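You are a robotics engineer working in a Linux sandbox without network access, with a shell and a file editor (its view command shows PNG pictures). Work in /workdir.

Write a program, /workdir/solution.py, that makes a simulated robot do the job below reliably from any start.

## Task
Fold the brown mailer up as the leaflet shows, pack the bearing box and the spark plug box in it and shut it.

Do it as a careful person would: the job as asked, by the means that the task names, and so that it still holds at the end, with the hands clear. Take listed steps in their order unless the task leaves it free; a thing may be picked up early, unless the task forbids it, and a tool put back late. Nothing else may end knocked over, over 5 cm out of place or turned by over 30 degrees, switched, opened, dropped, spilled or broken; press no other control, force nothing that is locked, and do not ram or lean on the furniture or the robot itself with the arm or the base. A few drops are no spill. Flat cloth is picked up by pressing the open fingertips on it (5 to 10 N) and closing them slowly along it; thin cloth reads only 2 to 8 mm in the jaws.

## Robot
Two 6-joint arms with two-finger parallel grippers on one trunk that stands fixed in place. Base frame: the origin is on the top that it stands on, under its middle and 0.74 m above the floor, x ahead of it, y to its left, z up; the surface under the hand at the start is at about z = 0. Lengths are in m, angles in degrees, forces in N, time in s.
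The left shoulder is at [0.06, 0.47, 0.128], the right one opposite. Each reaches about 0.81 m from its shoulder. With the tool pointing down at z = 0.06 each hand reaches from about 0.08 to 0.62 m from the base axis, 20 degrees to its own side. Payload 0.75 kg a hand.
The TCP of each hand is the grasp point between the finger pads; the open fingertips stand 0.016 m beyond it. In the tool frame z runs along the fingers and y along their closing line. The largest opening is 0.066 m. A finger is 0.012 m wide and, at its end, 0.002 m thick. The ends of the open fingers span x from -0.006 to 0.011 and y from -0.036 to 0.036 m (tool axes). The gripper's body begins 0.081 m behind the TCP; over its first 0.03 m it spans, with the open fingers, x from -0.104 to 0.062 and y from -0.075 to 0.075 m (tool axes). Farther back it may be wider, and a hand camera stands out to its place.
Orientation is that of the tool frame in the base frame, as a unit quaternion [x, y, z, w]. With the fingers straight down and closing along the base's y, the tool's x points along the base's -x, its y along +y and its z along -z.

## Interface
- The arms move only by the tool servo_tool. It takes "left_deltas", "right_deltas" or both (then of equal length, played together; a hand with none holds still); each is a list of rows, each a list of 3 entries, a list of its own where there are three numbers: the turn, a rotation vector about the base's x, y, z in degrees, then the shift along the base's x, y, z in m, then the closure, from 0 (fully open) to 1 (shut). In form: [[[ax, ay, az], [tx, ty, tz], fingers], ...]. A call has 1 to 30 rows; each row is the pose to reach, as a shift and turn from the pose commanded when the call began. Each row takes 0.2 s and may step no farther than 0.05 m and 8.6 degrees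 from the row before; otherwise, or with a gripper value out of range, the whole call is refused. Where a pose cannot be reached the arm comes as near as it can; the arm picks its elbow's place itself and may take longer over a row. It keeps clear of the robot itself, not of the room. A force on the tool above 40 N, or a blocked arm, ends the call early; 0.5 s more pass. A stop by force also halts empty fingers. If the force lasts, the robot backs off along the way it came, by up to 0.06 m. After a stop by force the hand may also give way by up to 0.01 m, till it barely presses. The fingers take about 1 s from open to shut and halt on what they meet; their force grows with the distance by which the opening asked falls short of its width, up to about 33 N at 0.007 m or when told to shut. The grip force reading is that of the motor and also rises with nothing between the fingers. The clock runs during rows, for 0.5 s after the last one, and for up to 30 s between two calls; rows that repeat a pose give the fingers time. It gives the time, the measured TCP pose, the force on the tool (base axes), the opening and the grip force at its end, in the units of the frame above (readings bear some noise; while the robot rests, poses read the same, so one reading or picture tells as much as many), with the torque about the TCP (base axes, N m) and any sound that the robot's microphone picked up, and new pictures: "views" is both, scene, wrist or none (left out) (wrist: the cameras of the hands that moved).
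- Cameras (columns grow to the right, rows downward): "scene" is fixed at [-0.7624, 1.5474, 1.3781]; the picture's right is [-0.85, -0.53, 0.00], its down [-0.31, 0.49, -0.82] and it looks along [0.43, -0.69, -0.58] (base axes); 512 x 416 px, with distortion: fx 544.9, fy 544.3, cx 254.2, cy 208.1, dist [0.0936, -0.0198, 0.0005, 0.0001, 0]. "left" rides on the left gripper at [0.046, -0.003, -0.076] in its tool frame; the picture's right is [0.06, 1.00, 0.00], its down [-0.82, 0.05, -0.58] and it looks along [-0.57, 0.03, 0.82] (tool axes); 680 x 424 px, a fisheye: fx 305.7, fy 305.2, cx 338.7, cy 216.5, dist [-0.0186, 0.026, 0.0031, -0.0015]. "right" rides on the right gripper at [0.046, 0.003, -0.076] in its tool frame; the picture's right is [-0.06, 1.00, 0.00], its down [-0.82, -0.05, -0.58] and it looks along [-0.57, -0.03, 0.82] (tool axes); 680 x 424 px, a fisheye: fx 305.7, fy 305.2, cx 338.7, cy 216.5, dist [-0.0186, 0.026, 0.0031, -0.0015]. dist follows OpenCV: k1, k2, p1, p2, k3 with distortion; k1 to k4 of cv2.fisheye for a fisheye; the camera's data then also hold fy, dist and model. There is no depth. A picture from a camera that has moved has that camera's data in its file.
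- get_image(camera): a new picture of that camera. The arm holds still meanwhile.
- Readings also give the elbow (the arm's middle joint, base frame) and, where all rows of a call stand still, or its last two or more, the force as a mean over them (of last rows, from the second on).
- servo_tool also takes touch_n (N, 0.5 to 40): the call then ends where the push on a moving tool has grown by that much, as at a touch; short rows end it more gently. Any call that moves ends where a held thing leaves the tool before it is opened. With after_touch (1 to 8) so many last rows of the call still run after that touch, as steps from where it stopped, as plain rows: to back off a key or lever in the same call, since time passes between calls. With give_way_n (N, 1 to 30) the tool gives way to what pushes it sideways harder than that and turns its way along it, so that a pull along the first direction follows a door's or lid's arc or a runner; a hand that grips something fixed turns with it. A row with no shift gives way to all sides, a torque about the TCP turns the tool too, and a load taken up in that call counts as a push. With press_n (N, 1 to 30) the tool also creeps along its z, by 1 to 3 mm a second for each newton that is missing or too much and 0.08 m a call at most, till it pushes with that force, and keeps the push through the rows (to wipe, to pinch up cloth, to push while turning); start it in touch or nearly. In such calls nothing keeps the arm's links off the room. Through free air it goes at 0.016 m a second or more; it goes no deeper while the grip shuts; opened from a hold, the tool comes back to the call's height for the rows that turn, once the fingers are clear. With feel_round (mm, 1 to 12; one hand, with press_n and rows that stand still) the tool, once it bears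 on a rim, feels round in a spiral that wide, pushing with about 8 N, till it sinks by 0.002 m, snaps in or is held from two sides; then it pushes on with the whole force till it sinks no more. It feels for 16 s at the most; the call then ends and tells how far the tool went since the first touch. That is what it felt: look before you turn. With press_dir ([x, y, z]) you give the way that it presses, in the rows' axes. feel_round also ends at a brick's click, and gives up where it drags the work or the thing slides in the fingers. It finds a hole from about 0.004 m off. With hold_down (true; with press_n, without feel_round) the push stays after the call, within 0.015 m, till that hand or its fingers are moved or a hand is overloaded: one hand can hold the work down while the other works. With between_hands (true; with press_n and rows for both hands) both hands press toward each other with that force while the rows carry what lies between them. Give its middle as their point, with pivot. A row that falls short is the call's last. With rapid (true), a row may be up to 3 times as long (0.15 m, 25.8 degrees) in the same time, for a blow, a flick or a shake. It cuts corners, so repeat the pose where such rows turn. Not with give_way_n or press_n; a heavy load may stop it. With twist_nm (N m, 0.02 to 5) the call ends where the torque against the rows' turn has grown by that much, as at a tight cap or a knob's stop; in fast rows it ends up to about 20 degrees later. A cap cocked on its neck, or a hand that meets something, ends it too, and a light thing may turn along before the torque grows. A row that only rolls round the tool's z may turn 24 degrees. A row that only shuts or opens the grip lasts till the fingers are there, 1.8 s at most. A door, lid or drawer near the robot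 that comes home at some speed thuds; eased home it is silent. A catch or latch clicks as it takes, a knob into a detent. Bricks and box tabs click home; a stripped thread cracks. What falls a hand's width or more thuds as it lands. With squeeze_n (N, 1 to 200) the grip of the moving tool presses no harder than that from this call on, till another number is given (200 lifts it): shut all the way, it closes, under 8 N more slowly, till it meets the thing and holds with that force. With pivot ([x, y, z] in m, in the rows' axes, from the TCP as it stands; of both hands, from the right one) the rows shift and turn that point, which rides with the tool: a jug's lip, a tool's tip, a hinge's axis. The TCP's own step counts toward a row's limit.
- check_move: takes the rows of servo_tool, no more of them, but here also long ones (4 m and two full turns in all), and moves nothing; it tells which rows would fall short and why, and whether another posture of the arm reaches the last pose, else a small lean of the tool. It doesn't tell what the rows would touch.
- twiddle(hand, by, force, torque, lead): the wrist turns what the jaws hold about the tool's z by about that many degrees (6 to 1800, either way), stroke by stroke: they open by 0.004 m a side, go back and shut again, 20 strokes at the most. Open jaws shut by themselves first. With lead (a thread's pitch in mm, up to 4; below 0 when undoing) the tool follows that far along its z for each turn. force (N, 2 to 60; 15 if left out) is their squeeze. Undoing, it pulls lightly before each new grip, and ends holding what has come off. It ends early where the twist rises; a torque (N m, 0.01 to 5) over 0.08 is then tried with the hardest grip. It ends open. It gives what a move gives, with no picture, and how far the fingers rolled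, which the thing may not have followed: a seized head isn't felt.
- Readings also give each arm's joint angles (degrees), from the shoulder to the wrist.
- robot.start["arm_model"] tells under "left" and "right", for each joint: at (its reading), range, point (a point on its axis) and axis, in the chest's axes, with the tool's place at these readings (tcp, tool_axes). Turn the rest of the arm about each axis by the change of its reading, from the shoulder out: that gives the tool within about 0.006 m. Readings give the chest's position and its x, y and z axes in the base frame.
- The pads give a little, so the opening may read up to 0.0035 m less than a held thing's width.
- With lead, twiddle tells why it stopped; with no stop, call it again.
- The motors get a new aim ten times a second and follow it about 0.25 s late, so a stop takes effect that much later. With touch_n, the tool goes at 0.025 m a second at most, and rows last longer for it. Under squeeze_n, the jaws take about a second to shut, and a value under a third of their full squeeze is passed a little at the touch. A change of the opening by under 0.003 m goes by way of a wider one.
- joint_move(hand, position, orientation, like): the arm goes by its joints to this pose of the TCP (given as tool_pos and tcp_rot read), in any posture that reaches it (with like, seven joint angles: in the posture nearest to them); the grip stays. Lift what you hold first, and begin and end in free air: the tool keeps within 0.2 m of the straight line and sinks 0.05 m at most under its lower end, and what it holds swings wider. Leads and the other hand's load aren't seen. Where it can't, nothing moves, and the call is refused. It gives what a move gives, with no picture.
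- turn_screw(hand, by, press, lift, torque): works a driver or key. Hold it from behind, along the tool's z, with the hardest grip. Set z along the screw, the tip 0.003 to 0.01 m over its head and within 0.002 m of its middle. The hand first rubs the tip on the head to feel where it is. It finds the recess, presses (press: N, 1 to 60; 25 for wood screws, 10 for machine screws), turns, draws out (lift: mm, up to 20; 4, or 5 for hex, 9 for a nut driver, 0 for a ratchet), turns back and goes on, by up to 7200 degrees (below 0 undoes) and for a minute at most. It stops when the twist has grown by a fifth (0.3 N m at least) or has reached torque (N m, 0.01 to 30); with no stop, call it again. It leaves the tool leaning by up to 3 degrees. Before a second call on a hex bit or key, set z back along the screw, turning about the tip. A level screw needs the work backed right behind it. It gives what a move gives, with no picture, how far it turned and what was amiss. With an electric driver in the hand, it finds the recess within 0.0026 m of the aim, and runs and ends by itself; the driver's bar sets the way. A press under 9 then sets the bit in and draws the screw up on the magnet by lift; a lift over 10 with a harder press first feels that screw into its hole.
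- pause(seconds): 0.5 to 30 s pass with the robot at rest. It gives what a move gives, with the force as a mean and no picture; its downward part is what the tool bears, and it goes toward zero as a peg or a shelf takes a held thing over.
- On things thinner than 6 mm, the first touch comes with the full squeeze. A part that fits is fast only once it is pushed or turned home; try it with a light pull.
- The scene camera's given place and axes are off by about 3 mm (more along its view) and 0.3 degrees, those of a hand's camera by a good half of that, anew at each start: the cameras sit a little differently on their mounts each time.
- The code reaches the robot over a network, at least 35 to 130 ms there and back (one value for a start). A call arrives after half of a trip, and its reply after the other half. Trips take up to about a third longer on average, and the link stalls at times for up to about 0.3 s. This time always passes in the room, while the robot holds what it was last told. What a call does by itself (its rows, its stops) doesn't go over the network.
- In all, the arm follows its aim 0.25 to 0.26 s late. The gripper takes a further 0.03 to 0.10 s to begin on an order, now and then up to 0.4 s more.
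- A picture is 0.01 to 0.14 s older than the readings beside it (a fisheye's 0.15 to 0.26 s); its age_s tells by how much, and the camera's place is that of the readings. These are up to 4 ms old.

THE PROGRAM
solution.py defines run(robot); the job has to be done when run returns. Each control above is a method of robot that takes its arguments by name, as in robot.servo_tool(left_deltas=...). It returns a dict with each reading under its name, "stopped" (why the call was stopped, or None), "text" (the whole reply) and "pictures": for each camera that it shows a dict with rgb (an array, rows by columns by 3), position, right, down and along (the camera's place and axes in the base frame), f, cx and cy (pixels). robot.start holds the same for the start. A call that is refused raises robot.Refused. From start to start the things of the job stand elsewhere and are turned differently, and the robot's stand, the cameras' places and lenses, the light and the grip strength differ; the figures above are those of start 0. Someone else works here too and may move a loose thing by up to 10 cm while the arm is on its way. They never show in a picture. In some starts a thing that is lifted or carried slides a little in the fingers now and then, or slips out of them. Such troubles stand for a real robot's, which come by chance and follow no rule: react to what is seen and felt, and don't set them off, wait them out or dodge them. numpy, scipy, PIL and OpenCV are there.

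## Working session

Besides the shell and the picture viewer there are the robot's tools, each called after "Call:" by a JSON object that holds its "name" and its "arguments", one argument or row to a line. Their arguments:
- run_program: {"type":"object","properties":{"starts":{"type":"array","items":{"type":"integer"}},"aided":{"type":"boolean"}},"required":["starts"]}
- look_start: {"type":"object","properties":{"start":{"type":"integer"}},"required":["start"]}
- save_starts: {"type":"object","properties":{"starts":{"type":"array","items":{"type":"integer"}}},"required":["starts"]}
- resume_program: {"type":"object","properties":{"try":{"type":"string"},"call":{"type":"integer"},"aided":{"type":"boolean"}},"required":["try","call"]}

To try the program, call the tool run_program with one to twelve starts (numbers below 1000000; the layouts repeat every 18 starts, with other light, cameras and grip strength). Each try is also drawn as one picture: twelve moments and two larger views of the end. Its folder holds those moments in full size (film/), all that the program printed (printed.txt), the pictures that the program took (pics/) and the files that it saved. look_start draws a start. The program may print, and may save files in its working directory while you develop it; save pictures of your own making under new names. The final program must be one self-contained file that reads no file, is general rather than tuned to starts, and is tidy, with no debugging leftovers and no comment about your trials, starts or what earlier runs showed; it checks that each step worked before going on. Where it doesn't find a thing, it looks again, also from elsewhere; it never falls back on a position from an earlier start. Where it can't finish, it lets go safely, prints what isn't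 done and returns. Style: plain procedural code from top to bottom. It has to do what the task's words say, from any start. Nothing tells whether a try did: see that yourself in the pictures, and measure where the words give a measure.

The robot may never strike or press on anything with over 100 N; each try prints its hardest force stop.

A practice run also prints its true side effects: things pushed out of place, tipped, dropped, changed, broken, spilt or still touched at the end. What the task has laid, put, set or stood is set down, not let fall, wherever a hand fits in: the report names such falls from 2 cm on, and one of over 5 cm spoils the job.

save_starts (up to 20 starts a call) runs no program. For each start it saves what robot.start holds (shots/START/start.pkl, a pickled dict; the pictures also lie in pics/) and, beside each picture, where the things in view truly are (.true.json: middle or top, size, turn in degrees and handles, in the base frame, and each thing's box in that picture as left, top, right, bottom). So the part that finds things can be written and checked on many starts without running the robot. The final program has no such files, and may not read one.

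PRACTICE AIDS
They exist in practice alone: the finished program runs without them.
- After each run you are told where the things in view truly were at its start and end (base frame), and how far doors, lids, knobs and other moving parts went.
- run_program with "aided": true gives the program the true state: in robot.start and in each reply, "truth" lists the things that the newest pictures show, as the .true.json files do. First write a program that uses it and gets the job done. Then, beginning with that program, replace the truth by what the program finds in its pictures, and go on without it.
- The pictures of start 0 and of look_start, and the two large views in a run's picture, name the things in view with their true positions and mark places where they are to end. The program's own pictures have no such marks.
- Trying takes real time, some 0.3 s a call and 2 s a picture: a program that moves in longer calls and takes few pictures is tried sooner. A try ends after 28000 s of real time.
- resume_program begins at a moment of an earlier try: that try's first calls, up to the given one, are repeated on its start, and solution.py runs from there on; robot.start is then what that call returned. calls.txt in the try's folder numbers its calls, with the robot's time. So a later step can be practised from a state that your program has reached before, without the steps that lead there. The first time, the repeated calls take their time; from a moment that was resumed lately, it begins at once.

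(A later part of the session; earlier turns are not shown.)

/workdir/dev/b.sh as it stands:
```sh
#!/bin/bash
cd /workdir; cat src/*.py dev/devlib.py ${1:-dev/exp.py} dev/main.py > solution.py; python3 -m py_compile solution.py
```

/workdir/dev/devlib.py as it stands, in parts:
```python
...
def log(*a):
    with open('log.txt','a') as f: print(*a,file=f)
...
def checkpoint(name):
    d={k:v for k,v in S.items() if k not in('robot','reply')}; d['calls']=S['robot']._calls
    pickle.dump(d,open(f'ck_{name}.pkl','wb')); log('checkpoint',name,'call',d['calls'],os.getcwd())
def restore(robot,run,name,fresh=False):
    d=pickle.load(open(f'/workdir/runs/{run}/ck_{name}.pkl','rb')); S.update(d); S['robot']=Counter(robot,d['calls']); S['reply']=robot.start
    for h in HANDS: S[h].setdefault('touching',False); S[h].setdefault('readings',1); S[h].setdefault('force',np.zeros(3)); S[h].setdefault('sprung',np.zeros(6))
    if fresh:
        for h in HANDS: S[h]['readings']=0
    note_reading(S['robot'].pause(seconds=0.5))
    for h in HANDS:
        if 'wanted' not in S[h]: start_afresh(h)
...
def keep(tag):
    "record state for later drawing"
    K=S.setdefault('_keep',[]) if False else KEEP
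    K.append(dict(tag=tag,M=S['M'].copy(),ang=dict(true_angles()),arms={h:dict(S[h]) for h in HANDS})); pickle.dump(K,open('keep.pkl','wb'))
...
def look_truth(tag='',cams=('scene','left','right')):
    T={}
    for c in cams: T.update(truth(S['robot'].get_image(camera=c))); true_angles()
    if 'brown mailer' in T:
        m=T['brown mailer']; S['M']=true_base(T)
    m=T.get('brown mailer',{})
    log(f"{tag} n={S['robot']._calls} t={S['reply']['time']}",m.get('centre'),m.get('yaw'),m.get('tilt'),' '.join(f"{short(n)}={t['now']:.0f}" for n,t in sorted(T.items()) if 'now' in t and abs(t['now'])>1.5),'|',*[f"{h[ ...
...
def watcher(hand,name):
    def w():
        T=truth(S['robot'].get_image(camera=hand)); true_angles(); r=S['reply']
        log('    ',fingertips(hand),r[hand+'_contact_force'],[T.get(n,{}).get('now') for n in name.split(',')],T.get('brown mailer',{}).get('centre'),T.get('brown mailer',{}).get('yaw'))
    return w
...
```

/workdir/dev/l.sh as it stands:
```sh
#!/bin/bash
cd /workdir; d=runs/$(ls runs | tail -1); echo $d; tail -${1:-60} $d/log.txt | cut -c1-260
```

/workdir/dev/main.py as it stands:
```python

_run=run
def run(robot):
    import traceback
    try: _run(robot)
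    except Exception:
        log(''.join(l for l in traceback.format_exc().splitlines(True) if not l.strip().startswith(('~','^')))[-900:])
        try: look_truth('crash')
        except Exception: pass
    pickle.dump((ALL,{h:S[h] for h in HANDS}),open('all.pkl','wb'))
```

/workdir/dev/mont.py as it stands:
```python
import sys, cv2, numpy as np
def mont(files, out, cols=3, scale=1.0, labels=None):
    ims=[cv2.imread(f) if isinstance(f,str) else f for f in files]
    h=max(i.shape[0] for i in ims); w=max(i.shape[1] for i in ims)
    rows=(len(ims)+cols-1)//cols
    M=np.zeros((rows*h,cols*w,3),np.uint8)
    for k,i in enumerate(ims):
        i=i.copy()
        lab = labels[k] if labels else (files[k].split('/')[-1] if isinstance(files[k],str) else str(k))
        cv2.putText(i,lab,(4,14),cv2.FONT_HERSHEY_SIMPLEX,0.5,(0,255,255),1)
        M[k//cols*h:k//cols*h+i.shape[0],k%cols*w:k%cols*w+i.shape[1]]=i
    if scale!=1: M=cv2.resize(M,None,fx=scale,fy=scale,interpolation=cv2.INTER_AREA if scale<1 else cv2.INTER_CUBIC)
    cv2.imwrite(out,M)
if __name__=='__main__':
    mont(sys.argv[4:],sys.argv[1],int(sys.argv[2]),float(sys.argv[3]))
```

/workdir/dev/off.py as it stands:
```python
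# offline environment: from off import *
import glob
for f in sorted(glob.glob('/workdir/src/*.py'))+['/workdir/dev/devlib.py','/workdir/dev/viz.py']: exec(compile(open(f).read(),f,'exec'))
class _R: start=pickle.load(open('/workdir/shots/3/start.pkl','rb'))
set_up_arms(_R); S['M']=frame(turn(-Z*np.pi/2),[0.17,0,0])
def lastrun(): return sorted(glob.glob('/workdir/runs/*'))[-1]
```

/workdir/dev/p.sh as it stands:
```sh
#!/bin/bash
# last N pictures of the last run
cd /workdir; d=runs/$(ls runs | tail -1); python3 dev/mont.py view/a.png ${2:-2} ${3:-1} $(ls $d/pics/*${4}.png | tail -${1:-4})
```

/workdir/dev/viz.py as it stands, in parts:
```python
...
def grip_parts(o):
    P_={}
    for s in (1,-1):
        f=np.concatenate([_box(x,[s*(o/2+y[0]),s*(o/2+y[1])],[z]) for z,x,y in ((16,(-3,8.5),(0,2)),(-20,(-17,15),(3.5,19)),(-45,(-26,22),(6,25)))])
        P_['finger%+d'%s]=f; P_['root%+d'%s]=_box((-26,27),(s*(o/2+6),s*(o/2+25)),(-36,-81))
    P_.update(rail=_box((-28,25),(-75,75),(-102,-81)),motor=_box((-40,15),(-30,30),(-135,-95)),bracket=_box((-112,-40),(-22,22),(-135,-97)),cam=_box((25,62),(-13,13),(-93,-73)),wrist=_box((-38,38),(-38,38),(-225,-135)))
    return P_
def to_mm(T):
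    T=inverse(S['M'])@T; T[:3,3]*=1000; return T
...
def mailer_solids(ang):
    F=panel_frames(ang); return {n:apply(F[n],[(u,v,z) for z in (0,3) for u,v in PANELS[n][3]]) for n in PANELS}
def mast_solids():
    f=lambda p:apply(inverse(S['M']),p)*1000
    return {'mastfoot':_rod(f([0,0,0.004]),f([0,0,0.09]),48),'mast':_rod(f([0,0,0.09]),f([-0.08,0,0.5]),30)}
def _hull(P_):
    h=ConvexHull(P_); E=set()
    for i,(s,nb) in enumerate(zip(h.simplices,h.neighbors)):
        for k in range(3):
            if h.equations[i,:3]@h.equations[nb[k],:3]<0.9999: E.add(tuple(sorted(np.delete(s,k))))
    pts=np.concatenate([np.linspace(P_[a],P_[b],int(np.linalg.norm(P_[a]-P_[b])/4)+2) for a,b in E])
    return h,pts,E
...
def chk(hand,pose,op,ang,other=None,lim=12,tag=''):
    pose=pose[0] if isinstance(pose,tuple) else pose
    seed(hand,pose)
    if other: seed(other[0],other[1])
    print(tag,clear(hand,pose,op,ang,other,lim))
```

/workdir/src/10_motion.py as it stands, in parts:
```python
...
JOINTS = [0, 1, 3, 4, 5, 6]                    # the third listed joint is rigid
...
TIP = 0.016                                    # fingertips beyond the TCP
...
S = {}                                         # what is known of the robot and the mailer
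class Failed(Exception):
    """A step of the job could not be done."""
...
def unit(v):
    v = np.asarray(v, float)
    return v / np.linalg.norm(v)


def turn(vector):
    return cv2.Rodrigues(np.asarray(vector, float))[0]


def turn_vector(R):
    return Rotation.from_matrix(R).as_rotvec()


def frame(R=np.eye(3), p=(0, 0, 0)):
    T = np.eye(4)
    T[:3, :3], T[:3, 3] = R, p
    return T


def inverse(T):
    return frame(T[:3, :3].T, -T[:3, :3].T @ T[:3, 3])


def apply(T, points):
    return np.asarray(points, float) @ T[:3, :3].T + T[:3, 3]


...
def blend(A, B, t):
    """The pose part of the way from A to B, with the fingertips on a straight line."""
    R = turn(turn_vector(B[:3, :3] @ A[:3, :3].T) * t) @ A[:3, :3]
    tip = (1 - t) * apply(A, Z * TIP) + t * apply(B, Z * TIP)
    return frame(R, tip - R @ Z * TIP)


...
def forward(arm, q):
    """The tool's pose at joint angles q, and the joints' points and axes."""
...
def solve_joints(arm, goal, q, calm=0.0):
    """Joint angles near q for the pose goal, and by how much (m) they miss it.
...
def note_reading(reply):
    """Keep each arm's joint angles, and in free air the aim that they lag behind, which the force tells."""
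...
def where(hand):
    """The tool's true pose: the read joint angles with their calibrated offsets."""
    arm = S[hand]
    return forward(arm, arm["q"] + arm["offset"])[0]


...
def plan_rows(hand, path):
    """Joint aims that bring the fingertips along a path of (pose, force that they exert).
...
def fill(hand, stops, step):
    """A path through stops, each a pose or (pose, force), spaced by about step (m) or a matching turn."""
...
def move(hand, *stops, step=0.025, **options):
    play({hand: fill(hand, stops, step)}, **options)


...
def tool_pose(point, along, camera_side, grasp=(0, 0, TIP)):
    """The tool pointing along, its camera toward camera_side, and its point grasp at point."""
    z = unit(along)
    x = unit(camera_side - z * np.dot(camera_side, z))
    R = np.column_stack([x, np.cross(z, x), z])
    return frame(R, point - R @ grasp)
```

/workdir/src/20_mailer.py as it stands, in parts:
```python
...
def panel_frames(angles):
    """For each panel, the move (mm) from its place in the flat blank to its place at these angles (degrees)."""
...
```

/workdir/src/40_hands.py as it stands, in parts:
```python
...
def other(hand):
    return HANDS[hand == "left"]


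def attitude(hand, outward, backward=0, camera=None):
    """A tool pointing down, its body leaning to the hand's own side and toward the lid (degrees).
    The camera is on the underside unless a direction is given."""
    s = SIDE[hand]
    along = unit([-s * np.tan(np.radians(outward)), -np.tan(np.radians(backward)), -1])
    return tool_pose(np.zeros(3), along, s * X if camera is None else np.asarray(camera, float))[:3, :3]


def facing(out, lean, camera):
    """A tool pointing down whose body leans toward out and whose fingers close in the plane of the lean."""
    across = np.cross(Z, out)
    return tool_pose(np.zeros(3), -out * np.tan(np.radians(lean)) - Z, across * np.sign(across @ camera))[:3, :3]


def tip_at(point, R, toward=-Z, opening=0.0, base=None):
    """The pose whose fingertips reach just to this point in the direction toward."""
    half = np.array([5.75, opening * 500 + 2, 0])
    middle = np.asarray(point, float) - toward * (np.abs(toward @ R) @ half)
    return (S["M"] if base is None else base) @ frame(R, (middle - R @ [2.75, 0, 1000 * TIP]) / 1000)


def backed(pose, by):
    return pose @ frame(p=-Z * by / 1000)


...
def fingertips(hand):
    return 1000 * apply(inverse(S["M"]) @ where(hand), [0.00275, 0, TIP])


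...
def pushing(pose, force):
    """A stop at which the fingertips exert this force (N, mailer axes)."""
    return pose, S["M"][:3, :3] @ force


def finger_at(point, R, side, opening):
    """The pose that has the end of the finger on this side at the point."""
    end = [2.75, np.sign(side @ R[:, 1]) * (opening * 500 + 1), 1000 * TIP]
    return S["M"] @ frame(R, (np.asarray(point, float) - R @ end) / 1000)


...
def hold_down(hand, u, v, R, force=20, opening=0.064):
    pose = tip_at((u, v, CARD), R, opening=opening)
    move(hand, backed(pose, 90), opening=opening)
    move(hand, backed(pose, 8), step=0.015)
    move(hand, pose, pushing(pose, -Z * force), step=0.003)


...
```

```bash
cd /workdir && cat > dev/c.py <<'E'
# calls of the last run: c.py hand [n]
from off import *
A,arms=pickle.load(open(lastrun()+'/all.pkl','rb')); S.update(arms)
K=pickle.load(open(lastrun()+'/keep.pkl','rb')); S['M']=K[-1]['M']
h=sys.argv[1]; n=int(sys.argv[2]) if len(sys.argv)>2 else 10
for c,k,kw,o in [a for a in A if a[1] in('servo_tool','pause')][-n:]:
    q=np.radians(o[h+'_joint angles'])[JOINTS]; T=forward(S[h],q+S[h]['offset'])[0]
    print(c,[(x[0],len(v)) for x,v in kw.items() if 'deltas' in x],o['time'],'F',S['M'][:3,:3].T@o[h+'_contact_force'],'tip',1000*apply(inverse(S['M'])@T,[0.00275,0,TIP]),'q',np.degrees(q).round(),'op',o[h+'_opening'],(o['stopped'] or '')[:30])
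E
cd dev; python3 c.py right 4; cd ..; dev/p.sh 3 2 0.7; python3 dev/mont.py view/a.png 3 1 runs/034_start7/film/{08,09,11}*
```

```text
85 [('l', 11)] 151.9 F [ 1.1 -0.8 -1.7] tip [244.   71.  149.2] q [ 48. -21. 124.  14.  68.   4.] op 0.0 
89 [('r', 25)] 157.7 F [-0.2 -0.3  0.7] tip [215.2  -0.5  38.9] q [  70.   -7.  133.    6.   54. -106.] op 0.03 
90 [('r', 5)] 159.3 F [ 3.9 -1.7 -1.3] tip [216.7  -0.9   5.1] q [  70.   -2.  136.    6.   46. -106.] op 0.03 
91 [('r', 12)] 161.3 F [-4.7  0.7  2.2] tip [212.2  -0.7   3.1] q [  70.   -2.  136.    6.   46. -105.] op 0.03 stopped in row 8 (right hand):
```

View /workdir/view/a.png

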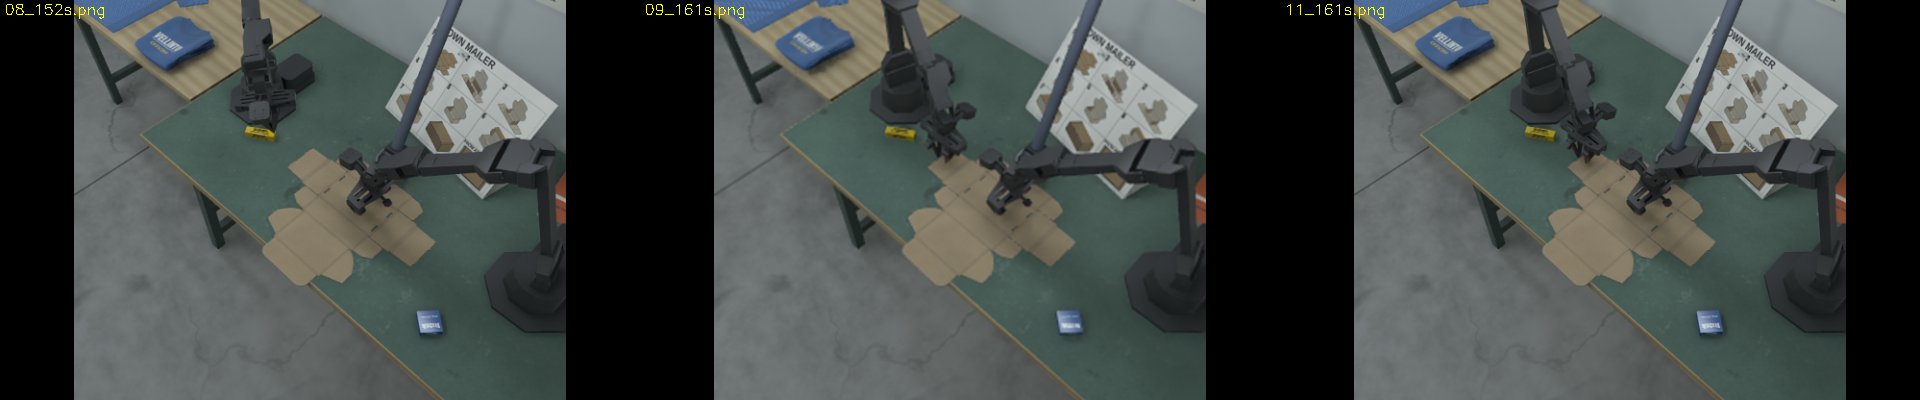

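```bash
cd /workdir && cat >> dev/devlib.py <<'E'
def rowwise(hand,*stops,step=0.002,name=None):
    "one row a call, logging"
    aims,end=plan_rows(hand,fill(hand,stops,step)); arm=S[hand]
    for a in aims:
        b=forward(arm,arm['aim'])[0]; T=forward(arm,a)[0]; arm['aim']=a; arm['touching']=True
        r=S['robot'].servo_tool(**{hand+'_deltas':[[np.degrees(turn_vector(T[:3,:3]@b[:3,:3].T)).tolist(),(T[:3,3]-b[:3,3]).tolist(),arm['closure']]]},views='none'); note_reading(r)
        log('   ',fingertips(hand),*[S['M'][:3,:3].T@r[h+'_contact_force'] for h in (hand,other(hand))],np.degrees(a-arm['q']).round(2),r['stopped'] or '')
        if r['stopped']: raise Failed(r['stopped'])
    arm.update(end)
E
cat > dev/exp.py <<'E'
def run(robot):
    restore(robot,'023_start7','a',True); look_truth('start')
    hold_down('left',-20,0,attitude('left',15,0),16); look_truth('held'); log(S['reply']['left_contact_force']); checkpoint('h')
    out=X; W=watcher('right','right inner wall,right wall top,right outer wall')
    edge=np.array([225.5,0,0])
    def at(d,z,lean,down,inward): return pushing(finger_at(edge+out*d+Z*z,facing(out,lean,Y),out,0.03),-Z*down-out*inward)
    down,l0=6,0
    move('right',backed(at(6,0,l0,0,0)[0],40),opening=0.03)
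    move('right',at(6,6,l0,0,0),step=0.012)
    rowwise('right',at(6,0,l0,2,0),at(0,0,l0,1,2),at(0,0,l0,1,6),at(0,0,l0,down,8),step=0.002); W()
E
dev/b.sh
```

```text
(no output)
```

Call:
{"name": "resume_program", "arguments": {
  "try": "runs/023_start7",
  "call": 78,
  "aided": true
}}

```text
start 7: the program ran to its end; ended at 164 s after 21 calls; force stops 1, the hardest at 40 N; side effects: mailer is still touched; mailer right inner is still touched; picture: runs/035_start7/film.png
truly, at the start (base frame, m): brown mailer middle [0.175, 0.055, 0.002], turned 107.0 degrees; bearing box middle [0.296, 0.347, 0.009], turned -43.0 degrees; brown mailer inside top [0.171, 0.053, 0.003], turned 107.0 degrees; spark plug box middle [0.167, -0.367, 0.011], turned 121.0 degrees; brown mailer left front ear middle [0.291, -0.03, 0.002], turned to -0.0 degrees (shut 90.0, open 0.0); brown mailer left wall top middle [0.222, -0.098, 0.002], turned to 0.0 degrees (shut 90.0, open 0.0); brown mailer left inner wall middle [0.232, -0.131, 0.002], turned to 0.0 degrees (shut 90.0, open 0.0); brown mailer left outer wall middle [0.211, -0.065, 0.002], turned to -0.0 degrees (shut 90.0, open 0.0); brown mailer right front ear middle [0.224, 0.19, 0.002], turned to -0.0 degrees (shut 90.0, open 0.0); brown mailer front wall middle [0.259, 0.08, 0.002], turned to 0.0 degrees (shut 90.0, open 0.0); brown mailer left back ear middle [0.126, -0.081, 0.002], turned to 0.0 degrees (shut 90.0, open 0.0); brown mailer right wall top middle [0.128, 0.207, 0.002], turned to 0.0 degrees (shut 90.0, open 0.0); brown mailer right outer wall middle [0.138, 0.174, 0.002], turned to -0.0 degrees (shut 90.0, open 0.0); brown mailer right inner wall middle [0.118, 0.24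, 0.002], turned to 0.0 degrees (shut 90.0, open 0.0); brown mailer back wall middle [0.09, 0.029, 0.002], turned to -0.0 degrees (shut 90.0, open 0.0); brown mailer left lid wing middle [0.038, -0.097, 0.002], turned to 0.0 degrees (shut 90.0, open 0.0)
truly, at the end (base frame, m): brown mailer middle [0.152, 0.004, 0.002], turned -91.0 degrees; bearing box middle [0.296, 0.347, 0.009], turned -43.0 degrees; brown mailer inside top [0.156, 0.003, 0.003], turned -91.0 degrees; spark plug box middle [0.167, -0.367, 0.011], turned 121.0 degrees; brown mailer right inner wall middle [0.147, -0.191, 0.002], turned to 0.2 degrees (shut 90.0, open 0.0); brown mailer right wall top middle [0.148, -0.156, 0.002], turned to -0.2 degrees (shut 90.0, open 0.0); brown mailer front wall middle [0.064, 0.006, 0.002], turned to 0.1 degrees (shut 90.0, open 0.0); brown mailer right outer wall middle [0.149, -0.121, 0.002], turned to -0.0 degrees (shut 90.0, open 0.0); brown mailer back wall middle [0.24, 0.001, 0.002], turned to 0.0 degrees (shut 90.0, open 0.0); brown mailer left outer wall middle [0.155, 0.128, 0.002], turned to 0.0 degrees (shut 90.0, open 0.0); brown mailer left front ear middle [0.068, 0.121, 0.002], turned to 0.0 degrees (shut 90.0, open 0.0); brown mailer left back ear middle [0.241, 0.116, 0.002], turned to 0.3 degrees (shut 90.0, open 0.0); brown mailer right front ear middle [0.062, -0.109, 0.002], turned to 0.3 degrees (shut 90.0, open 0.0); brown mailer right back ear middle [0.236, -0.114, 0.002], turned to 0.2 degrees (shut 90.0, open 0.0); brown mailer left wall top middle [0.156, 0.163, 0.002], turned to -0.1 degrees (shut 90.0, open 0.0); brown mailer left inner wall middle [0.157, 0.198, 0.002], turned to 0.1 degrees (shut 90.0, open 0.0)
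truly, parts that move: brown mailer left front ear turns from 90 (shut) to 0 (open) degrees: -0 at the start, -0 to -0 on the way, 0 at the end; brown mailer left wall top turns from 90 (shut) to 0 (open) degrees: 0 at the start, -0.1 to 0 on the way, -0.1 at the end; brown mailer left inner wall turns from 90 (shut) to 0 (open) degrees: 0 at the start, 0 to 0.1 on the way, 0.1 at the end; brown mailer left outer wall turns from 90 (shut) to 0 (open) degrees: -0 at the start, -0 to -0 on the way, 0 at the end; brown mailer right front ear turns from 90 (shut) to 0 (open) degrees: -0 at the start, -0 to 0.3 on the way, 0.3 at the end; brown mailer front wall turns from 90 (shut) to 0 (open) degrees: 0 at the start, 0 to 0.1 on the way, 0.1 at the end; brown mailer left back ear turns from 90 (shut) to 0 (open) degrees: 0 at the start, 0 to 0.3 on the way, 0.3 at the end; brown mailer right wall top turns from 90 (shut) to 0 (open) degrees: 0 at the start, -0.2 to 0 on the way, -0.2 at the end
```

```bash
cd /workdir && dev/l.sh
```

```text
runs/035_start7
start n=82 t=143.9 [0.152, 0.003, 0.002] -91.0 0  | l:[-2.7  1.4  0.1] r:[ 0.3 -0.8 -1.3]
held n=88 t=151.9 [0.152, 0.003, 0.002] -91.0 0  | l:[ 0.9  1.1 -0.9] r:[ 0.8 -0.4 -0.4]
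[-0.4, 2.1, 21.0]
checkpoint h call 88 /workdir/runs/035_start7
    [215.9  -1.3   3.3] [-1.6  1.9 11.6] [ 0.1 -0.2 20.6] [-0.1  0.2  0.3 -0.3 -0.4  0.1] 
    [215.9  -1.4   3. ] [-3.5  1.9 22. ] [ 0.6  0.7 20. ] [-0.1  0.6  0.4 -0.3 -0.7  0.2] 
    [215.8  -1.3   3. ] [ 2.7 -1.2 25.7] [-0.   0.7 20.5] [-0.   1.   0.6 -0.4 -1.   0.1] 
    [215.1  -1.5   2.9] [25.1 -8.3 18.7] [ 0.5  0.2 20.2] [ 0.1  1.1 -0.8 -0.2 -1.1  0.3] 
    [214.6  -1.7   3.1] [26.6 -7.8 25.6] [-0.9  0.2 20.3] [ 0.1  1.2 -1.1 -0.1 -1.3  0.3] 
    [215.1  -1.4   3.3] [-5.3  0.5  8.9] [-1.1  0.1  0.7] [ 0.3  1.3 -1.2 -0.  -1.9  0.1] stopped in row 1 (right hand): the force on the tool passed its limit at 40 N (the readings are from after the stop); the commanded pose is now the measured one
Traceback (most recent call last):
  File "solution.py", line 585, in run
    try: _run(robot)
  File "solution.py", line 580, in run
    rowwise('right',at(6,0,l0,2,0),at(0,0,l0,1,2),at(0,0,l0,1,6),at(0,0,l0,down,8),step=0.002); W()
  File "solution.py", line 569, in rowwise
    if r['stopped']: raise Failed(r['stopped'])
<run_path>.Failed: stopped in row 1 (right hand): the force on the tool passed its limit at 40 N (the readings are from after the stop); the commanded pose is now the measured one

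crash n=99 t=164.1 [0.152, 0.004, 0.002] -91.0 0  | l:[ 0.7  1.6 -1. ] r:[-1.4  0.5 -2.6]
```

```bash
cd /workdir && cat > dev/exp.py <<'E'
def run(robot):
    restore(robot,'035_start7','h'); look_truth('start',('scene',))
    out=X; W=watcher('right','right lid wing,lid,back wall')
    edge=np.array([137.5,187,0]); op=0.064
    def at(d,z,lean,down,inward): return pushing(finger_at(edge+out*d+Z*z,facing(out,lean,Y),out,op),-Z*down-out*inward)
    for down,l0 in ((5,5),(14,5),(20,35)):
        log('try',down,l0)
        try:
            move('right',backed(at(6,0,l0,0,0)[0],40),opening=op)
            move('right',at(6,5,l0,0,0),step=0.012)
            move('right',at(6,0,l0,1,0),at(0,0,l0,1,2),at(0,0,l0,1,4),step=0.002); W()
            move('right',at(0,0,l0,down,4),step=0.002); W()
            if l0<20:
                move('right',at(0,0,l0,down,7),at(0,0,20,down,7),step=0.002); W()
                move('right',at(0,0,45,2,7),step=0.002); W()
            else:
                move('right',at(0,0,l0,down,15),step=0.002); W()
                move('right',at(0,0,45,2,7),step=0.002); W()
            move('right',at(-8,0,45,1,6),step=0.002); W()
            move('right',at(10,3,45,0,0),step=0.003); W()
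        except Failed as e:
            log(e); break
        look_truth('after',('scene',))
E
dev/b.sh
```

```text
(no output)
```

Call:
{"name": "resume_program", "arguments": {
  "try": "runs/035_start7",
  "call": 88,
  "aided": true
}}

```text
start 7: the program ran to its end; ended at 167 s after 10 calls; force stops 0; side effects: mailer is still touched; mailer right dust is still touched; picture: runs/036_start7/film.png
truly, at the start (base frame, m): brown mailer middle [0.175, 0.055, 0.002], turned 107.0 degrees; bearing box middle [0.296, 0.347, 0.009], turned -43.0 degrees; brown mailer inside top [0.171, 0.053, 0.003], turned 107.0 degrees; spark plug box middle [0.167, -0.367, 0.011], turned 121.0 degrees; brown mailer left front ear middle [0.291, -0.03, 0.002], turned to -0.0 degrees (shut 90.0, open 0.0); brown mailer left wall top middle [0.222, -0.098, 0.002], turned to 0.0 degrees (shut 90.0, open 0.0); brown mailer left inner wall middle [0.232, -0.131, 0.002], turned to 0.0 degrees (shut 90.0, open 0.0); brown mailer left outer wall middle [0.211, -0.065, 0.002], turned to -0.0 degrees (shut 90.0, open 0.0); brown mailer right front ear middle [0.224, 0.19, 0.002], turned to -0.0 degrees (shut 90.0, open 0.0); brown mailer front wall middle [0.259, 0.08, 0.002], turned to 0.0 degrees (shut 90.0, open 0.0); brown mailer left back ear middle [0.126, -0.081, 0.002], turned to 0.0 degrees (shut 90.0, open 0.0); brown mailer right wall top middle [0.128, 0.207, 0.002], turned to 0.0 degrees (shut 90.0, open 0.0); brown mailer right outer wall middle [0.138, 0.174, 0.002], turned to -0.0 degrees (shut 90.0, open 0.0); brown mailer right inner wall middle [0.118, 0.24, 0.002], turned to 0.0 degrees (shut 90.0, open 0.0); brown mailer back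 wall middle [0.09, 0.029, 0.002], turned to -0.0 degrees (shut 90.0, open 0.0); brown mailer left lid wing middle [0.038, -0.097, 0.002], turned to 0.0 degrees (shut 90.0, open 0.0)
truly, at the end (base frame, m): brown mailer middle [0.152, 0.003, 0.002], turned -91.0 degrees; bearing box middle [0.296, 0.347, 0.009], turned -43.0 degrees; brown mailer inside top [0.156, 0.003, 0.003], turned -91.0 degrees; spark plug box middle [0.167, -0.367, 0.011], turned 121.0 degrees; brown mailer right lid wing middle [0.325, -0.105, 0.002], turned to 0.4 degrees (shut 90.0, open 0.0); brown mailer front wall middle [0.064, 0.005, 0.002], turned to 0.1 degrees (shut 90.0, open 0.0); brown mailer back wall middle [0.24, 0.002, 0.002], turned to 0.1 degrees (shut 90.0, open 0.0); brown mailer right back ear middle [0.236, -0.113, 0.002], turned to 0.2 degrees (shut 90.0, open 0.0); brown mailer left outer wall middle [0.154, 0.128, 0.002], turned to 0.1 degrees (shut 90.0, open 0.0); brown mailer lid middle [0.326, 0.0, 0.002], turned to -0.0 degrees (shut 90.0, open 0.0); brown mailer left front ear middle [0.068, 0.12, 0.002], turned to 0.1 degrees (shut 90.0, open 0.0); brown mailer left back ear middle [0.241, 0.117, 0.002], turned to 0.3 degrees (shut 90.0, open 0.0); brown mailer tuck flap middle [0.409, -0.002, 0.002], turned to 0.3 degrees (shut 90.0, open 0.0); brown mailer left wall top middle [0.155, 0.163, 0.002], turned to -0.1 degrees (shut 90.0, open 0.0); brown mailer right outer wall middle [0.149, -0.122, 0.002], turned to 0.0 degrees (shut 90.0, open 0.0); brown mailer right front ear middle [0.063, -0.11, 0.002], turned to 0.3 degrees (shut 90.0, open 0.0)
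truly, parts that move: brown mailer left front ear turns from 90 (shut) to 0 (open) degrees: -0 at the start, -0 to 0.1 on the way, 0.1 at the end; brown mailer left wall top turns from 90 (shut) to 0 (open) degrees: 0 at the start, -0.1 to 0 on the way, -0.1 at the end; brown mailer left inner wall turns from 90 (shut) to 0 (open) degrees: 0 at the start, 0 to 0.1 on the way, 0.1 at the end; brown mailer left outer wall turns from 90 (shut) to 0 (open) degrees: -0 at the start, -0 to 0.1 on the way, 0.1 at the end; brown mailer right front ear turns from 90 (shut) to 0 (open) degrees: -0 at the start, -0 to 0.3 on the way, 0.3 at the end; brown mailer front wall turns from 90 (shut) to 0 (open) degrees: 0 at the start, 0 to 0.1 on the way, 0.1 at the end; brown mailer left back ear turns from 90 (shut) to 0 (open) degrees: 0 at the start, 0 to 0.3 on the way, 0.3 at the end; brown mailer right wall top turns from 90 (shut) to 0 (open) degrees: 0 at the start, -0.1 to 0 on the way, -0.1 at the end
```

```bash
cd /workdir && dev/l.sh
```

```text
runs/036_start7
start n=90 t=153.2 [0.152, 0.003, 0.002] -91.0 0  | l:[ 0.8  1.1 -1. ] r:[ 0.7 -0.3 -0.4]
try 5 5
     [104.2 187.    2.7] [-2.6, -4.7, 0.9] [0.4, -0.0, 0.0] [0.152, 0.003, 0.002] -91.0
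     [104.7 185.7  -0.2] [-3.5, -5.6, 2.0] [-0.0, -0.0, 0.0] [0.152, 0.003, 0.002] -91.0
     [105.6 186.8   9.3] [-3.4, -8.1, 6.3] [0.4, -0.0, 0.1] [0.152, 0.003, 0.002] -91.0
the right hand cannot reach [ 0.3 -0.1  0. ]
```

```bash
cd /workdir/dev && cat > t12.py <<'E'
from off import *
S['M']=frame(turn(-Z*np.pi/2),[0.152,0,0])
for cam in (Y,-Y):
    for lean in (5,20,35,45):
        chk('right',finger_at(np.array([137.5,187,0]),facing(X,lean,cam),X,0.064),0.064,{},tag=f'{cam} {lean}')
E
python3 t12.py
```

```text
[0. 1. 0.] 5 q=[  51.   26.   95.    4.   55. -131.]  low=root+1:50 {'lid': 'finger-1:3', 'right lid wing': 'finger+1:0'}
[0. 1. 0.] 20 q=[  46.   20.  106.   21.   41. -148.]  low=root+1:41 {'right lid wing': 'finger+1:0'}
[0. 1. 0.] 35 q=[  41.   16.  116.   51.   34. -174.] UNREACH 3 low=root+1:27 {'right lid wing': 'finger+1:-0'}
[0. 1. 0.] 45 q=[  36.   16.  122.   74.   36. -174.] UNREACH 13 low=root+1:16 {'right lid wing': 'finger+1:-1'}
[-0. -1. -0.] 5 q=[51. 27. 94.  4. 56. 49.]  low=root-1:50 {'lid': 'finger+1:3', 'right lid wing': 'finger-1:0'}
[-0. -1. -0.] 20 q=[ 46.  20. 105.  21.  42.  32.]  low=root-1:41 {'right lid wing': 'finger-1:0'}
[-0. -1. -0.] 35 q=[ 40.  17. 115.  51.  35.   0.]  low=root-1:29 {'right lid wing': 'finger-1:0'}
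[-0. -1. -0.] 45 q=[ 36.  17. 120.  73.  37. -24.]  low=root-1:20 {'right lid wing': 'finger-1:0'}
```

```bash
cd /workdir && sed -i 's/facing(out,lean,Y)/facing(out,lean,-Y)/' dev/exp.py && dev/b.sh
```

```text
(no output)
```

Call:
{"name": "resume_program", "arguments": {
  "try": "runs/035_start7",
  "call": 88,
  "aided": true
}}

```text
start 7: the program ran to its end; ended at 207 s after 47 calls; force stops 0; side effects: mailer is still touched; picture: runs/037_start7/film.png
truly, at the start (base frame, m): brown mailer middle [0.175, 0.055, 0.002], turned 107.0 degrees; bearing box middle [0.296, 0.347, 0.009], turned -43.0 degrees; brown mailer inside top [0.171, 0.053, 0.003], turned 107.0 degrees; spark plug box middle [0.167, -0.367, 0.011], turned 121.0 degrees; brown mailer left front ear middle [0.291, -0.03, 0.002], turned to -0.0 degrees (shut 90.0, open 0.0); brown mailer left wall top middle [0.222, -0.098, 0.002], turned to 0.0 degrees (shut 90.0, open 0.0); brown mailer left inner wall middle [0.232, -0.131, 0.002], turned to 0.0 degrees (shut 90.0, open 0.0); brown mailer left outer wall middle [0.211, -0.065, 0.002], turned to -0.0 degrees (shut 90.0, open 0.0); brown mailer right front ear middle [0.224, 0.19, 0.002], turned to -0.0 degrees (shut 90.0, open 0.0); brown mailer front wall middle [0.259, 0.08, 0.002], turned to 0.0 degrees (shut 90.0, open 0.0); brown mailer left back ear middle [0.126, -0.081, 0.002], turned to 0.0 degrees (shut 90.0, open 0.0); brown mailer right wall top middle [0.128, 0.207, 0.002], turned to 0.0 degrees (shut 90.0, open 0.0); brown mailer right outer wall middle [0.138, 0.174, 0.002], turned to -0.0 degrees (shut 90.0, open 0.0); brown mailer right inner wall middle [0.118, 0.24, 0.002], turned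 to 0.0 degrees (shut 90.0, open 0.0); brown mailer back wall middle [0.09, 0.029, 0.002], turned to -0.0 degrees (shut 90.0, open 0.0); brown mailer left lid wing middle [0.038, -0.097, 0.002], turned to 0.0 degrees (shut 90.0, open 0.0)
truly, at the end (base frame, m): brown mailer middle [0.156, 0.004, 0.002], turned -87.0 degrees; bearing box middle [0.296, 0.347, 0.009], turned -43.0 degrees; brown mailer inside top [0.16, 0.004, 0.003], turned -87.0 degrees; spark plug box middle [0.167, -0.367, 0.011], turned 121.0 degrees; brown mailer right lid wing middle [0.335, -0.093, 0.002], turned to -0.0 degrees (shut 90.0, open 0.0); brown mailer front wall middle [0.068, 0.0, 0.002], turned to 0.1 degrees (shut 90.0, open 0.0); brown mailer back wall middle [0.244, 0.008, 0.002], turned to 0.0 degrees (shut 90.0, open 0.0); brown mailer right back ear middle [0.248, -0.107, 0.002], turned to 0.2 degrees (shut 90.0, open 0.0); brown mailer left outer wall middle [0.15, 0.129, 0.002], turned to 0.1 degrees (shut 90.0, open 0.0); brown mailer left front ear middle [0.064, 0.115, 0.002], turned to 0.1 degrees (shut 90.0, open 0.0); brown mailer left back ear middle [0.237, 0.123, 0.002], turned to 0.3 degrees (shut 90.0, open 0.0); brown mailer left wall top middle [0.148, 0.164, 0.002], turned to -0.1 degrees (shut 90.0, open 0.0); brown mailer lid middle [0.33, 0.012, 0.002], turned to -0.0 degrees (shut 90.0, open 0.0); brown mailer right outer wall middle [0.162, -0.121, 0.002], turned to 0.2 degrees (shut 90.0, open 0.0); brown mailer right front ear middle [0.075, -0.115, 0.002], turned to 0.2 degrees (shut 90.0, open 0.0); brown mailer tuck flap middle [0.413, 0.016, 0.002], turned to 0.2 degrees (shut 90.0, open 0.0)
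truly, parts that move: brown mailer left front ear turns from 90 (shut) to 0 (open) degrees: -0 at the start, -0 to 0.1 on the way, 0.1 at the end; brown mailer left wall top turns from 90 (shut) to 0 (open) degrees: 0 at the start, -0.1 to 0 on the way, -0.1 at the end; brown mailer left inner wall turns from 90 (shut) to 0 (open) degrees: 0 at the start, 0 to 0.1 on the way, 0.1 at the end; brown mailer left outer wall turns from 90 (shut) to 0 (open) degrees: -0 at the start, -0 to 0.1 on the way, 0.1 at the end; brown mailer right front ear turns from 90 (shut) to 0 (open) degrees: -0 at the start, -0 to 0.3 on the way, 0.2 at the end; brown mailer front wall turns from 90 (shut) to 0 (open) degrees: 0 at the start, 0 to 0.1 on the way, 0.1 at the end; brown mailer left back ear turns from 90 (shut) to 0 (open) degrees: 0 at the start, 0 to 0.3 on the way, 0.3 at the end; brown mailer right wall top turns from 90 (shut) to 0 (open) degrees: 0 at the start, -0.1 to 0 on the way, -0.1 at the end
```

```bash
cd /workdir && dev/l.sh
```

```text
runs/037_start7
start n=90 t=153.2 [0.152, 0.003, 0.002] -91.0 0  | l:[ 0.8  1.1 -0.9] r:[ 0.7 -0.4 -0.4]
try 5 5
     [104.1 187.3   2.7] [2.3, -2.1, 1.2] [0.4, -0.0, 0.0] [0.152, 0.003, 0.002] -91.0
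     [104.5 186.   -0.1] [-3.8, -5.7, 2.1] [-0.0, -0.0, 0.0] [0.152, 0.003, 0.002] -91.0
     [105.6 186.9   9.3] [0.1, -5.2, 7.3] [0.4, -0.0, 0.1] [0.152, 0.003, 0.002] -91.0
     [113.7 186.6  22.2] [-4.7, -8.7, 0.1] [1.0, -0.0, 0.0] [0.152, 0.003, 0.002] -91.0
     [109.4 190.   22.2] [-2.6, -14.4, 3.2] [0.6, -0.0, 0.2] [0.153, 0.004, 0.002] -90.0
     [123.2 184.7  22.1] [3.8, 3.2, -1.5] [0.7, -0.0, 0.1] [0.153, 0.004, 0.002] -90.0
after n=105 t=171.3 [0.153, 0.004, 0.002] -90.0 0  | l:[ 1.7  2.4 -1. ] r:[-2.2  1.  -4.3]
try 14 5
     [103.3 186.7   2.3] [1.4, -0.4, 3.4] [1.4, -0.0, 0.0] [0.153, 0.004, 0.002] -90.0
     [104.2 186.6  -0.6] [4.2, 2.0, 16.2] [-0.0, -0.0, 0.0] [0.153, 0.004, 0.002] -90.0
     [105.8 187.1   9. ] [3.0, -1.2, 18.0] [-0.0, -0.0, 0.0] [0.153, 0.004, 0.002] -90.0
     [112.6 186.   24.2] [0.6, -3.4, 4.3] [0.1, -0.0, 0.0] [0.153, 0.004, 0.002] -90.0
     [108.9 189.7  23.9] [-1.8, -11.2, 1.8] [-0.1, -0.1, 0.1] [0.154, 0.004, 0.002] -89.0
     [123.5 184.5  22.3] [2.4, 2.0, -3.1] [-0.1, -0.1, 0.1] [0.154, 0.004, 0.002] -89.0
after n=120 t=189.7 [0.154, 0.004, 0.002] -89.0 0  | l:[ 2.5  3.  -0.9] r:[-2.5  0.7 -4. ]
try 20 35
     [108.9 187.1  19.3] [2.0, 0.2, 1.5] [-0.1, -0.1, 0.1] [0.154, 0.004, 0.002] -89.0
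     [110.  184.5  16.3] [-3.2, -4.9, 25.2] [-0.1, -0.1, 0.1] [0.154, 0.004, 0.002] -89.0
     [108.7 184.7  17.2] [2.2, -8.5, 22.3] [-0.0, -0.1, 0.1] [0.155, 0.004, 0.002] -88.0
     [111.9 183.9  22.9] [-0.4, -2.7, 2.1] [0.9, -0.1, 0.1] [0.155, 0.004, 0.002] -88.0
     [108.4 187.9  22.5] [-3.0, -8.8, 2.3] [-0.0, -0.0, 0.0] [0.156, 0.004, 0.002] -87.0
     [123.2 183.4  21.9] [0.4, -1.5, -2.6] [-0.0, -0.0, 0.0] [0.156, 0.004, 0.002] -87.0
after n=135 t=206.5 [0.156, 0.004, 0.002] -87.0 0  | l:[ 3.3  3.8 -1.1] r:[-3.6  1.  -4.5]
```

```bash
cd /workdir/dev && cat > t12.py <<'E'
from off import *
S['M']=frame(turn(-Z*np.pi/2),[0.113,0.051,0])
for u,v,o,b in ((0,5,35,-12),(10,15,20,-5),(10,15,22,0),(10,10,50,0)):
    P_=tip_at((u,v,3),attitude('left',o,b),opening=0.064)
    chk('left',P_,0.064,{'back wall':75,'lid':15},lim=30,tag=f'{u,v,o,b}')
out=unit([0.33,0.944,0])
for cam in (X,-X):
  R=facing(out,18,cam)
  for a in (0,25,50,75):
    T=panel_frames({'back wall':a})['back wall']
    R2=panel_frames({'back wall':max(0,a-15)*0.75})['back wall'][:3,:3]@R
    chk('right',finger_at(apply(T,[95,217.5,0]),R2,out,0.03),0.03,{'back wall':a},other=('left',tip_at((10,15,3),attitude('left',22,0),opening=0.064),0.064),lim=25,tag=f'{cam} {a}')
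E
python3 t12.py
```

```text
(0, 5, 35, -12) q=[ 86.   9. 131. -55.   9.  44.]  low=root-1:30 {'base': 'finger-1:-0', 'front wall': 'finger-1:15', 'back wall': 'root+1:14', 'lid': 'rail:7', 'tuck flap': 'rail:23', 'left back ear': 'root+1:25', 'left lid wing': 'rail:8', 'mastfoot': 'root-1:22'}
(10, 15, 20, -5) q=[ 82.  14. 116.  -4.  30.  -6.]  low=root-1:43 {'base': 'finger-1:0', 'front wall': 'finger-1:23', 'back wall': 'root+1:1', 'lid': 'rail:-1', 'tuck flap': 'rail:30', 'left lid wing': 'rail:25', 'mastfoot': 'rail:15', 'mast': 'rail:24'}
(10, 15, 22, 0) q=[ 79.  14. 117.   9.  27. -18.]  low=root+1:44 {'base': 'finger+1:0', 'front wall': 'finger-1:25', 'back wall': 'finger+1:-1', 'lid': 'root+1:-1', 'tuck flap': 'wrist:18', 'left lid wing': 'wrist:18', 'mastfoot': 'rail:22', 'mast': 'rail:29'}
(10, 10, 50, 0) q=[  77.   12.  138.  151.   22. -162.]  low=cam:19 {'base': 'finger-1:0', 'front wall': 'root-1:14', 'back wall': 'rail:-6', 'lid': 'rail:-8', 'tuck flap': 'wrist:23', 'left back ear': 'rail:1', 'left lid wing': 'rail:-9', 'left outer wall': 'cam:13', 'mastfoot': 'root-1:26'}
[1. 0. 0.] 0 q=[ 52.  41.  70.  18.  76. -24.]  low=root-1:42 {'lid': 'finger+1:5', 'tuck flap': 'finger-1:9', 'right lid wing': 'finger-1:-0'}
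[1. 0. 0.] 25 q=[ 56.  31.  73.  11.  77. -18.]  low=root-1:114 {'lid': 'finger-1:5', 'tuck flap': 'finger-1:8', 'right lid wing': 'finger-1:-1'}
[1. 0. 0.] 50 q=[68. 18. 83. -7. 70. -2.]  low=root+1:165 {'lid': 'finger-1:5', 'tuck flap': 'finger-1:8', 'right lid wing': 'finger-1:-1', 'o_bracket': 'rail:23'}
[1. 0. 0.] 75 q=[ 85.  12.  91. -29.  70.  20.]  low=root+1:173 {'lid': 'finger-1:5', 'tuck flap': 'finger-1:8', 'right lid wing': 'finger-1:-1', 'o_bracket': 'root+1:-2', 'o_wrist': 'bracket:22'}
[-1. -0. -0.] 0 q=[ 52.  40.  72.  18.  75. 156.]  low=root+1:42 {'lid': 'finger-1:5', 'tuck flap': 'finger+1:11', 'right lid wing': 'finger+1:-0'}
[-1. -0. -0.] 25 q=[ 56.  30.  75.  12.  76. 162.]  low=root+1:113 {'lid': 'finger+1:6', 'tuck flap': 'finger+1:11', 'right lid wing': 'finger+1:-1'}
[-1. -0. -0.] 50 q=[ 68.  17.  85.  -7.  69. 174.] UNREACH 2 low=root-1:164 {'lid': 'finger+1:5', 'tuck flap': 'finger+1:9', 'right lid wing': 'finger+1:-1', 'o_bracket': 'rail:23'}
[-1. -0. -0.] 75 q=[ 85.  11.  93. -29.  69. 174.] UNREACH 12 low=root-1:175 {'lid': 'finger+1:-1', 'tuck flap': 'finger+1:3', 'right lid wing': 'finger+1:-2', 'o_bracket': 'root-1:10'}
```

```bash
cd /workdir/dev && cat > opt.py <<'E'
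# DEV: fast clearance and attitude search (mm, mailer frame)
from off import *
from viz_fast import *
E
cat > fast.py <<'E'
# DEV fast clearance
class Body:
    def __init__(s,parts):
        s.names=list(parts); H=[_hull(v) for v in parts.values()]
        s.eq=[np.unique(h.equations.round(5),axis=0) for h,_,_ in H]; P_=[np.unique((p/3).round()*3,axis=0) if False else p[::2] for _,p,_ in H]
        s.pts=np.concatenate(P_+[v for v in parts.values()]); s.own=np.concatenate([[k]*len(p) for k,p in enumerate(P_)]+[[k]*len(v) for k,v in enumerate(parts.values())])
        s.E=np.concatenate(s.eq).astype(np.float32); s.cut=np.cumsum([0]+[len(e) for e in s.eq])[:-1]
    def sd(s,p): return np.maximum.reduceat(p.astype(np.float32)@s.E[:,:3].T+s.E[:,3],s.cut,axis=1)
_G={}
def gripper(o):
    o=round(o*1000)
    if o not in _G: _G[o]=Body(grip_parts(o))
    return _G[o]
_W={}
def world(ang):
    k=(tuple(sorted(ang.items())),S['M'].round(4).tobytes())
    if k not in _W: _W[k]=Body({**mailer_solids(ang),**mast_solids()})
    return _W[k]
def room(T,o,B,TB=np.eye(4),near=14,slope=True):
    "least clearance of the gripper at T (mm, mailer frame) from body B; near the fingertips it is scaled up"
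    G=gripper(o); rel=inverse(TB)@T
    def weigh(d,p):
        r=np.hypot(TIP*1000-p[:,2],np.maximum(0,np.abs(p[:,1])-o*500)) if slope else np.full(len(p),99.)
        return np.where(r[:,None]<near,99,d*np.maximum(1,60/np.maximum(r,1))[:,None])
    a=weigh(B.sd(apply(rel,G.pts)),G.pts); p=apply(inverse(rel),B.pts); b=weigh(G.sd(p),p)
    i,j=np.unravel_index(a.argmin(),a.shape); k,l=np.unravel_index(b.argmin(),b.shape)
    out=min((a[i,j],G.names[G.own[i]]+'/'+B.names[j]),(b[k,l],G.names[l]+'/'+B.names[B.own[k]]))
    if slope:
        z=weigh(apply(T,G.pts)[:,2:3],G.pts)[:,0]; out=min(out,(z.min(),G.names[G.own[z.argmin()]]+'/bench'))
    return out
def natural(hand,pose):
    arm=S[hand]; s=1 if hand=='left' else -1
    a=tool_pose(np.array([0.22,s*0.24,0.15]),[0,-s*0.2,-1],np.array([-1.,s,0]))
    if 'q_park' not in arm: arm['q_park']=solve_joints(arm,a,arm['q'])[0]
    q=arm['q_park']
    for t in (0.25,0.5,0.75,1): q,bad=solve_joints(arm,blend(a,pose,t),q)
    return q,bad
def judge(hand,states,q5min=20):
    "states: (pose, opening, angles, other pose or None, other opening)"
    worst=(99,''); q=None; Q=[]
    for pose,o,ang,op,oo in states:
        T=to_mm(pose); worst=min(worst,room(T,o,world(ang)))
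        if op is not None:
            d,n=room(T,o,gripper(oo),to_mm(op),slope=False); worst=min(worst,(d*0.7,n+'*'))
    if worst[0]<S.get('floor',-99): return worst,None
    for pose,*_ in states:
        q,bad=natural(hand,pose) if q is None else solve_joints(S[hand],pose,q); Q.append(np.degrees(q).round())
        lim=np.degrees(np.minimum(q-S[hand]['limits'][0],S[hand]['limits'][1]-q)).min()
        worst=min(worst,(-bad*1e4 if bad>1e-3 else 99,'reach'),(lim*1.5,'limit'),((abs(np.degrees(q[4]))-q5min)*1.5+10,'straight'))
    return worst,Q
def pointing(u,v,roll):
    "body leaning toward +u, +v (degrees); camera toward the azimuth roll (0 = +u, 90 = +v)"
    r=np.radians(roll); return tool_pose(np.zeros(3),[-np.tan(np.radians(u)),-np.tan(np.radians(v)),-1],np.array([np.cos(r),np.sin(r),0]))[:3,:3]
def search(hand,make,lo,hi,n=250,show=3,seed=0,**kw):
    rng=np.random.default_rng(seed); lo,hi=np.array(lo,float),np.array(hi,float); res=[]; S['floor']=-99
    for k in range(n):
        if k<n//2: x=rng.uniform(lo,hi)
        else: x=np.clip(res[rng.integers(min(4,len(res)))][1]+rng.normal(size=len(lo))*(hi-lo)*0.08*(1.1-k/n)*2,lo,hi)
        x=x.round(); w,Q=judge(hand,make(*x),**kw); res.append((w,x,Q)); res.sort(key=lambda r:-r[0][0])
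        if len(res)>6: S['floor']=res[5][0][0]
    S['floor']=-99
    for w,x,Q in res[:show]: print(f'{w[0]:.1f} {w[1]}',x,Q and Q[0],Q and Q[-1])
    return res[0][1]
E
rm opt.py; sed -i "s#'/workdir/dev/viz.py'\]#'/workdir/dev/viz.py','/workdir/dev/fast.py']#" off.py
cat > t12.py <<'E'
from off import *
S['M']=frame(turn(-Z*np.pi/2),[0.113,0.051,0])
out=unit([0.33,0.944,0]); R=facing(out,18,X)
def worker(a):
    T=panel_frames({'back wall':a})['back wall']
    return finger_at(apply(T,[95,217.5,0]),panel_frames({'back wall':max(0,a-15)*0.75})['back wall'][:3,:3]@R,out,0.03)
t=time.time()
search('left',lambda u,v,a,b,r:[(tip_at((u,v,3),pointing(a,b,r)),0,{'back wall':w,'lid':l},worker(w+l*0.6),0.03) for w,l in((50,15),(70,15))],(-5,0,-50,-40,0),(25,30,10,20,360),n=300); print(time.time()-t)
E
python3 t12.py
```

```text
15.8 bracket/lid [  1.  13. -19. -27. 268.] [ 94.  16. 118. -46.  39. 131.] [ 94.  16. 118. -46.  39. 131.]
15.6 bracket/lid [  0.  13. -19. -27. 267.] [ 94.  16. 118. -46.  39. 131.] [ 94.  16. 118. -46.  39. 131.]
15.1 bracket/left lid wing [  1.  13. -20. -27. 268.] [ 94.  16. 119. -48.  38. 133.] [ 94.  16. 119. -48.  38. 133.]
2.1529531478881836
```

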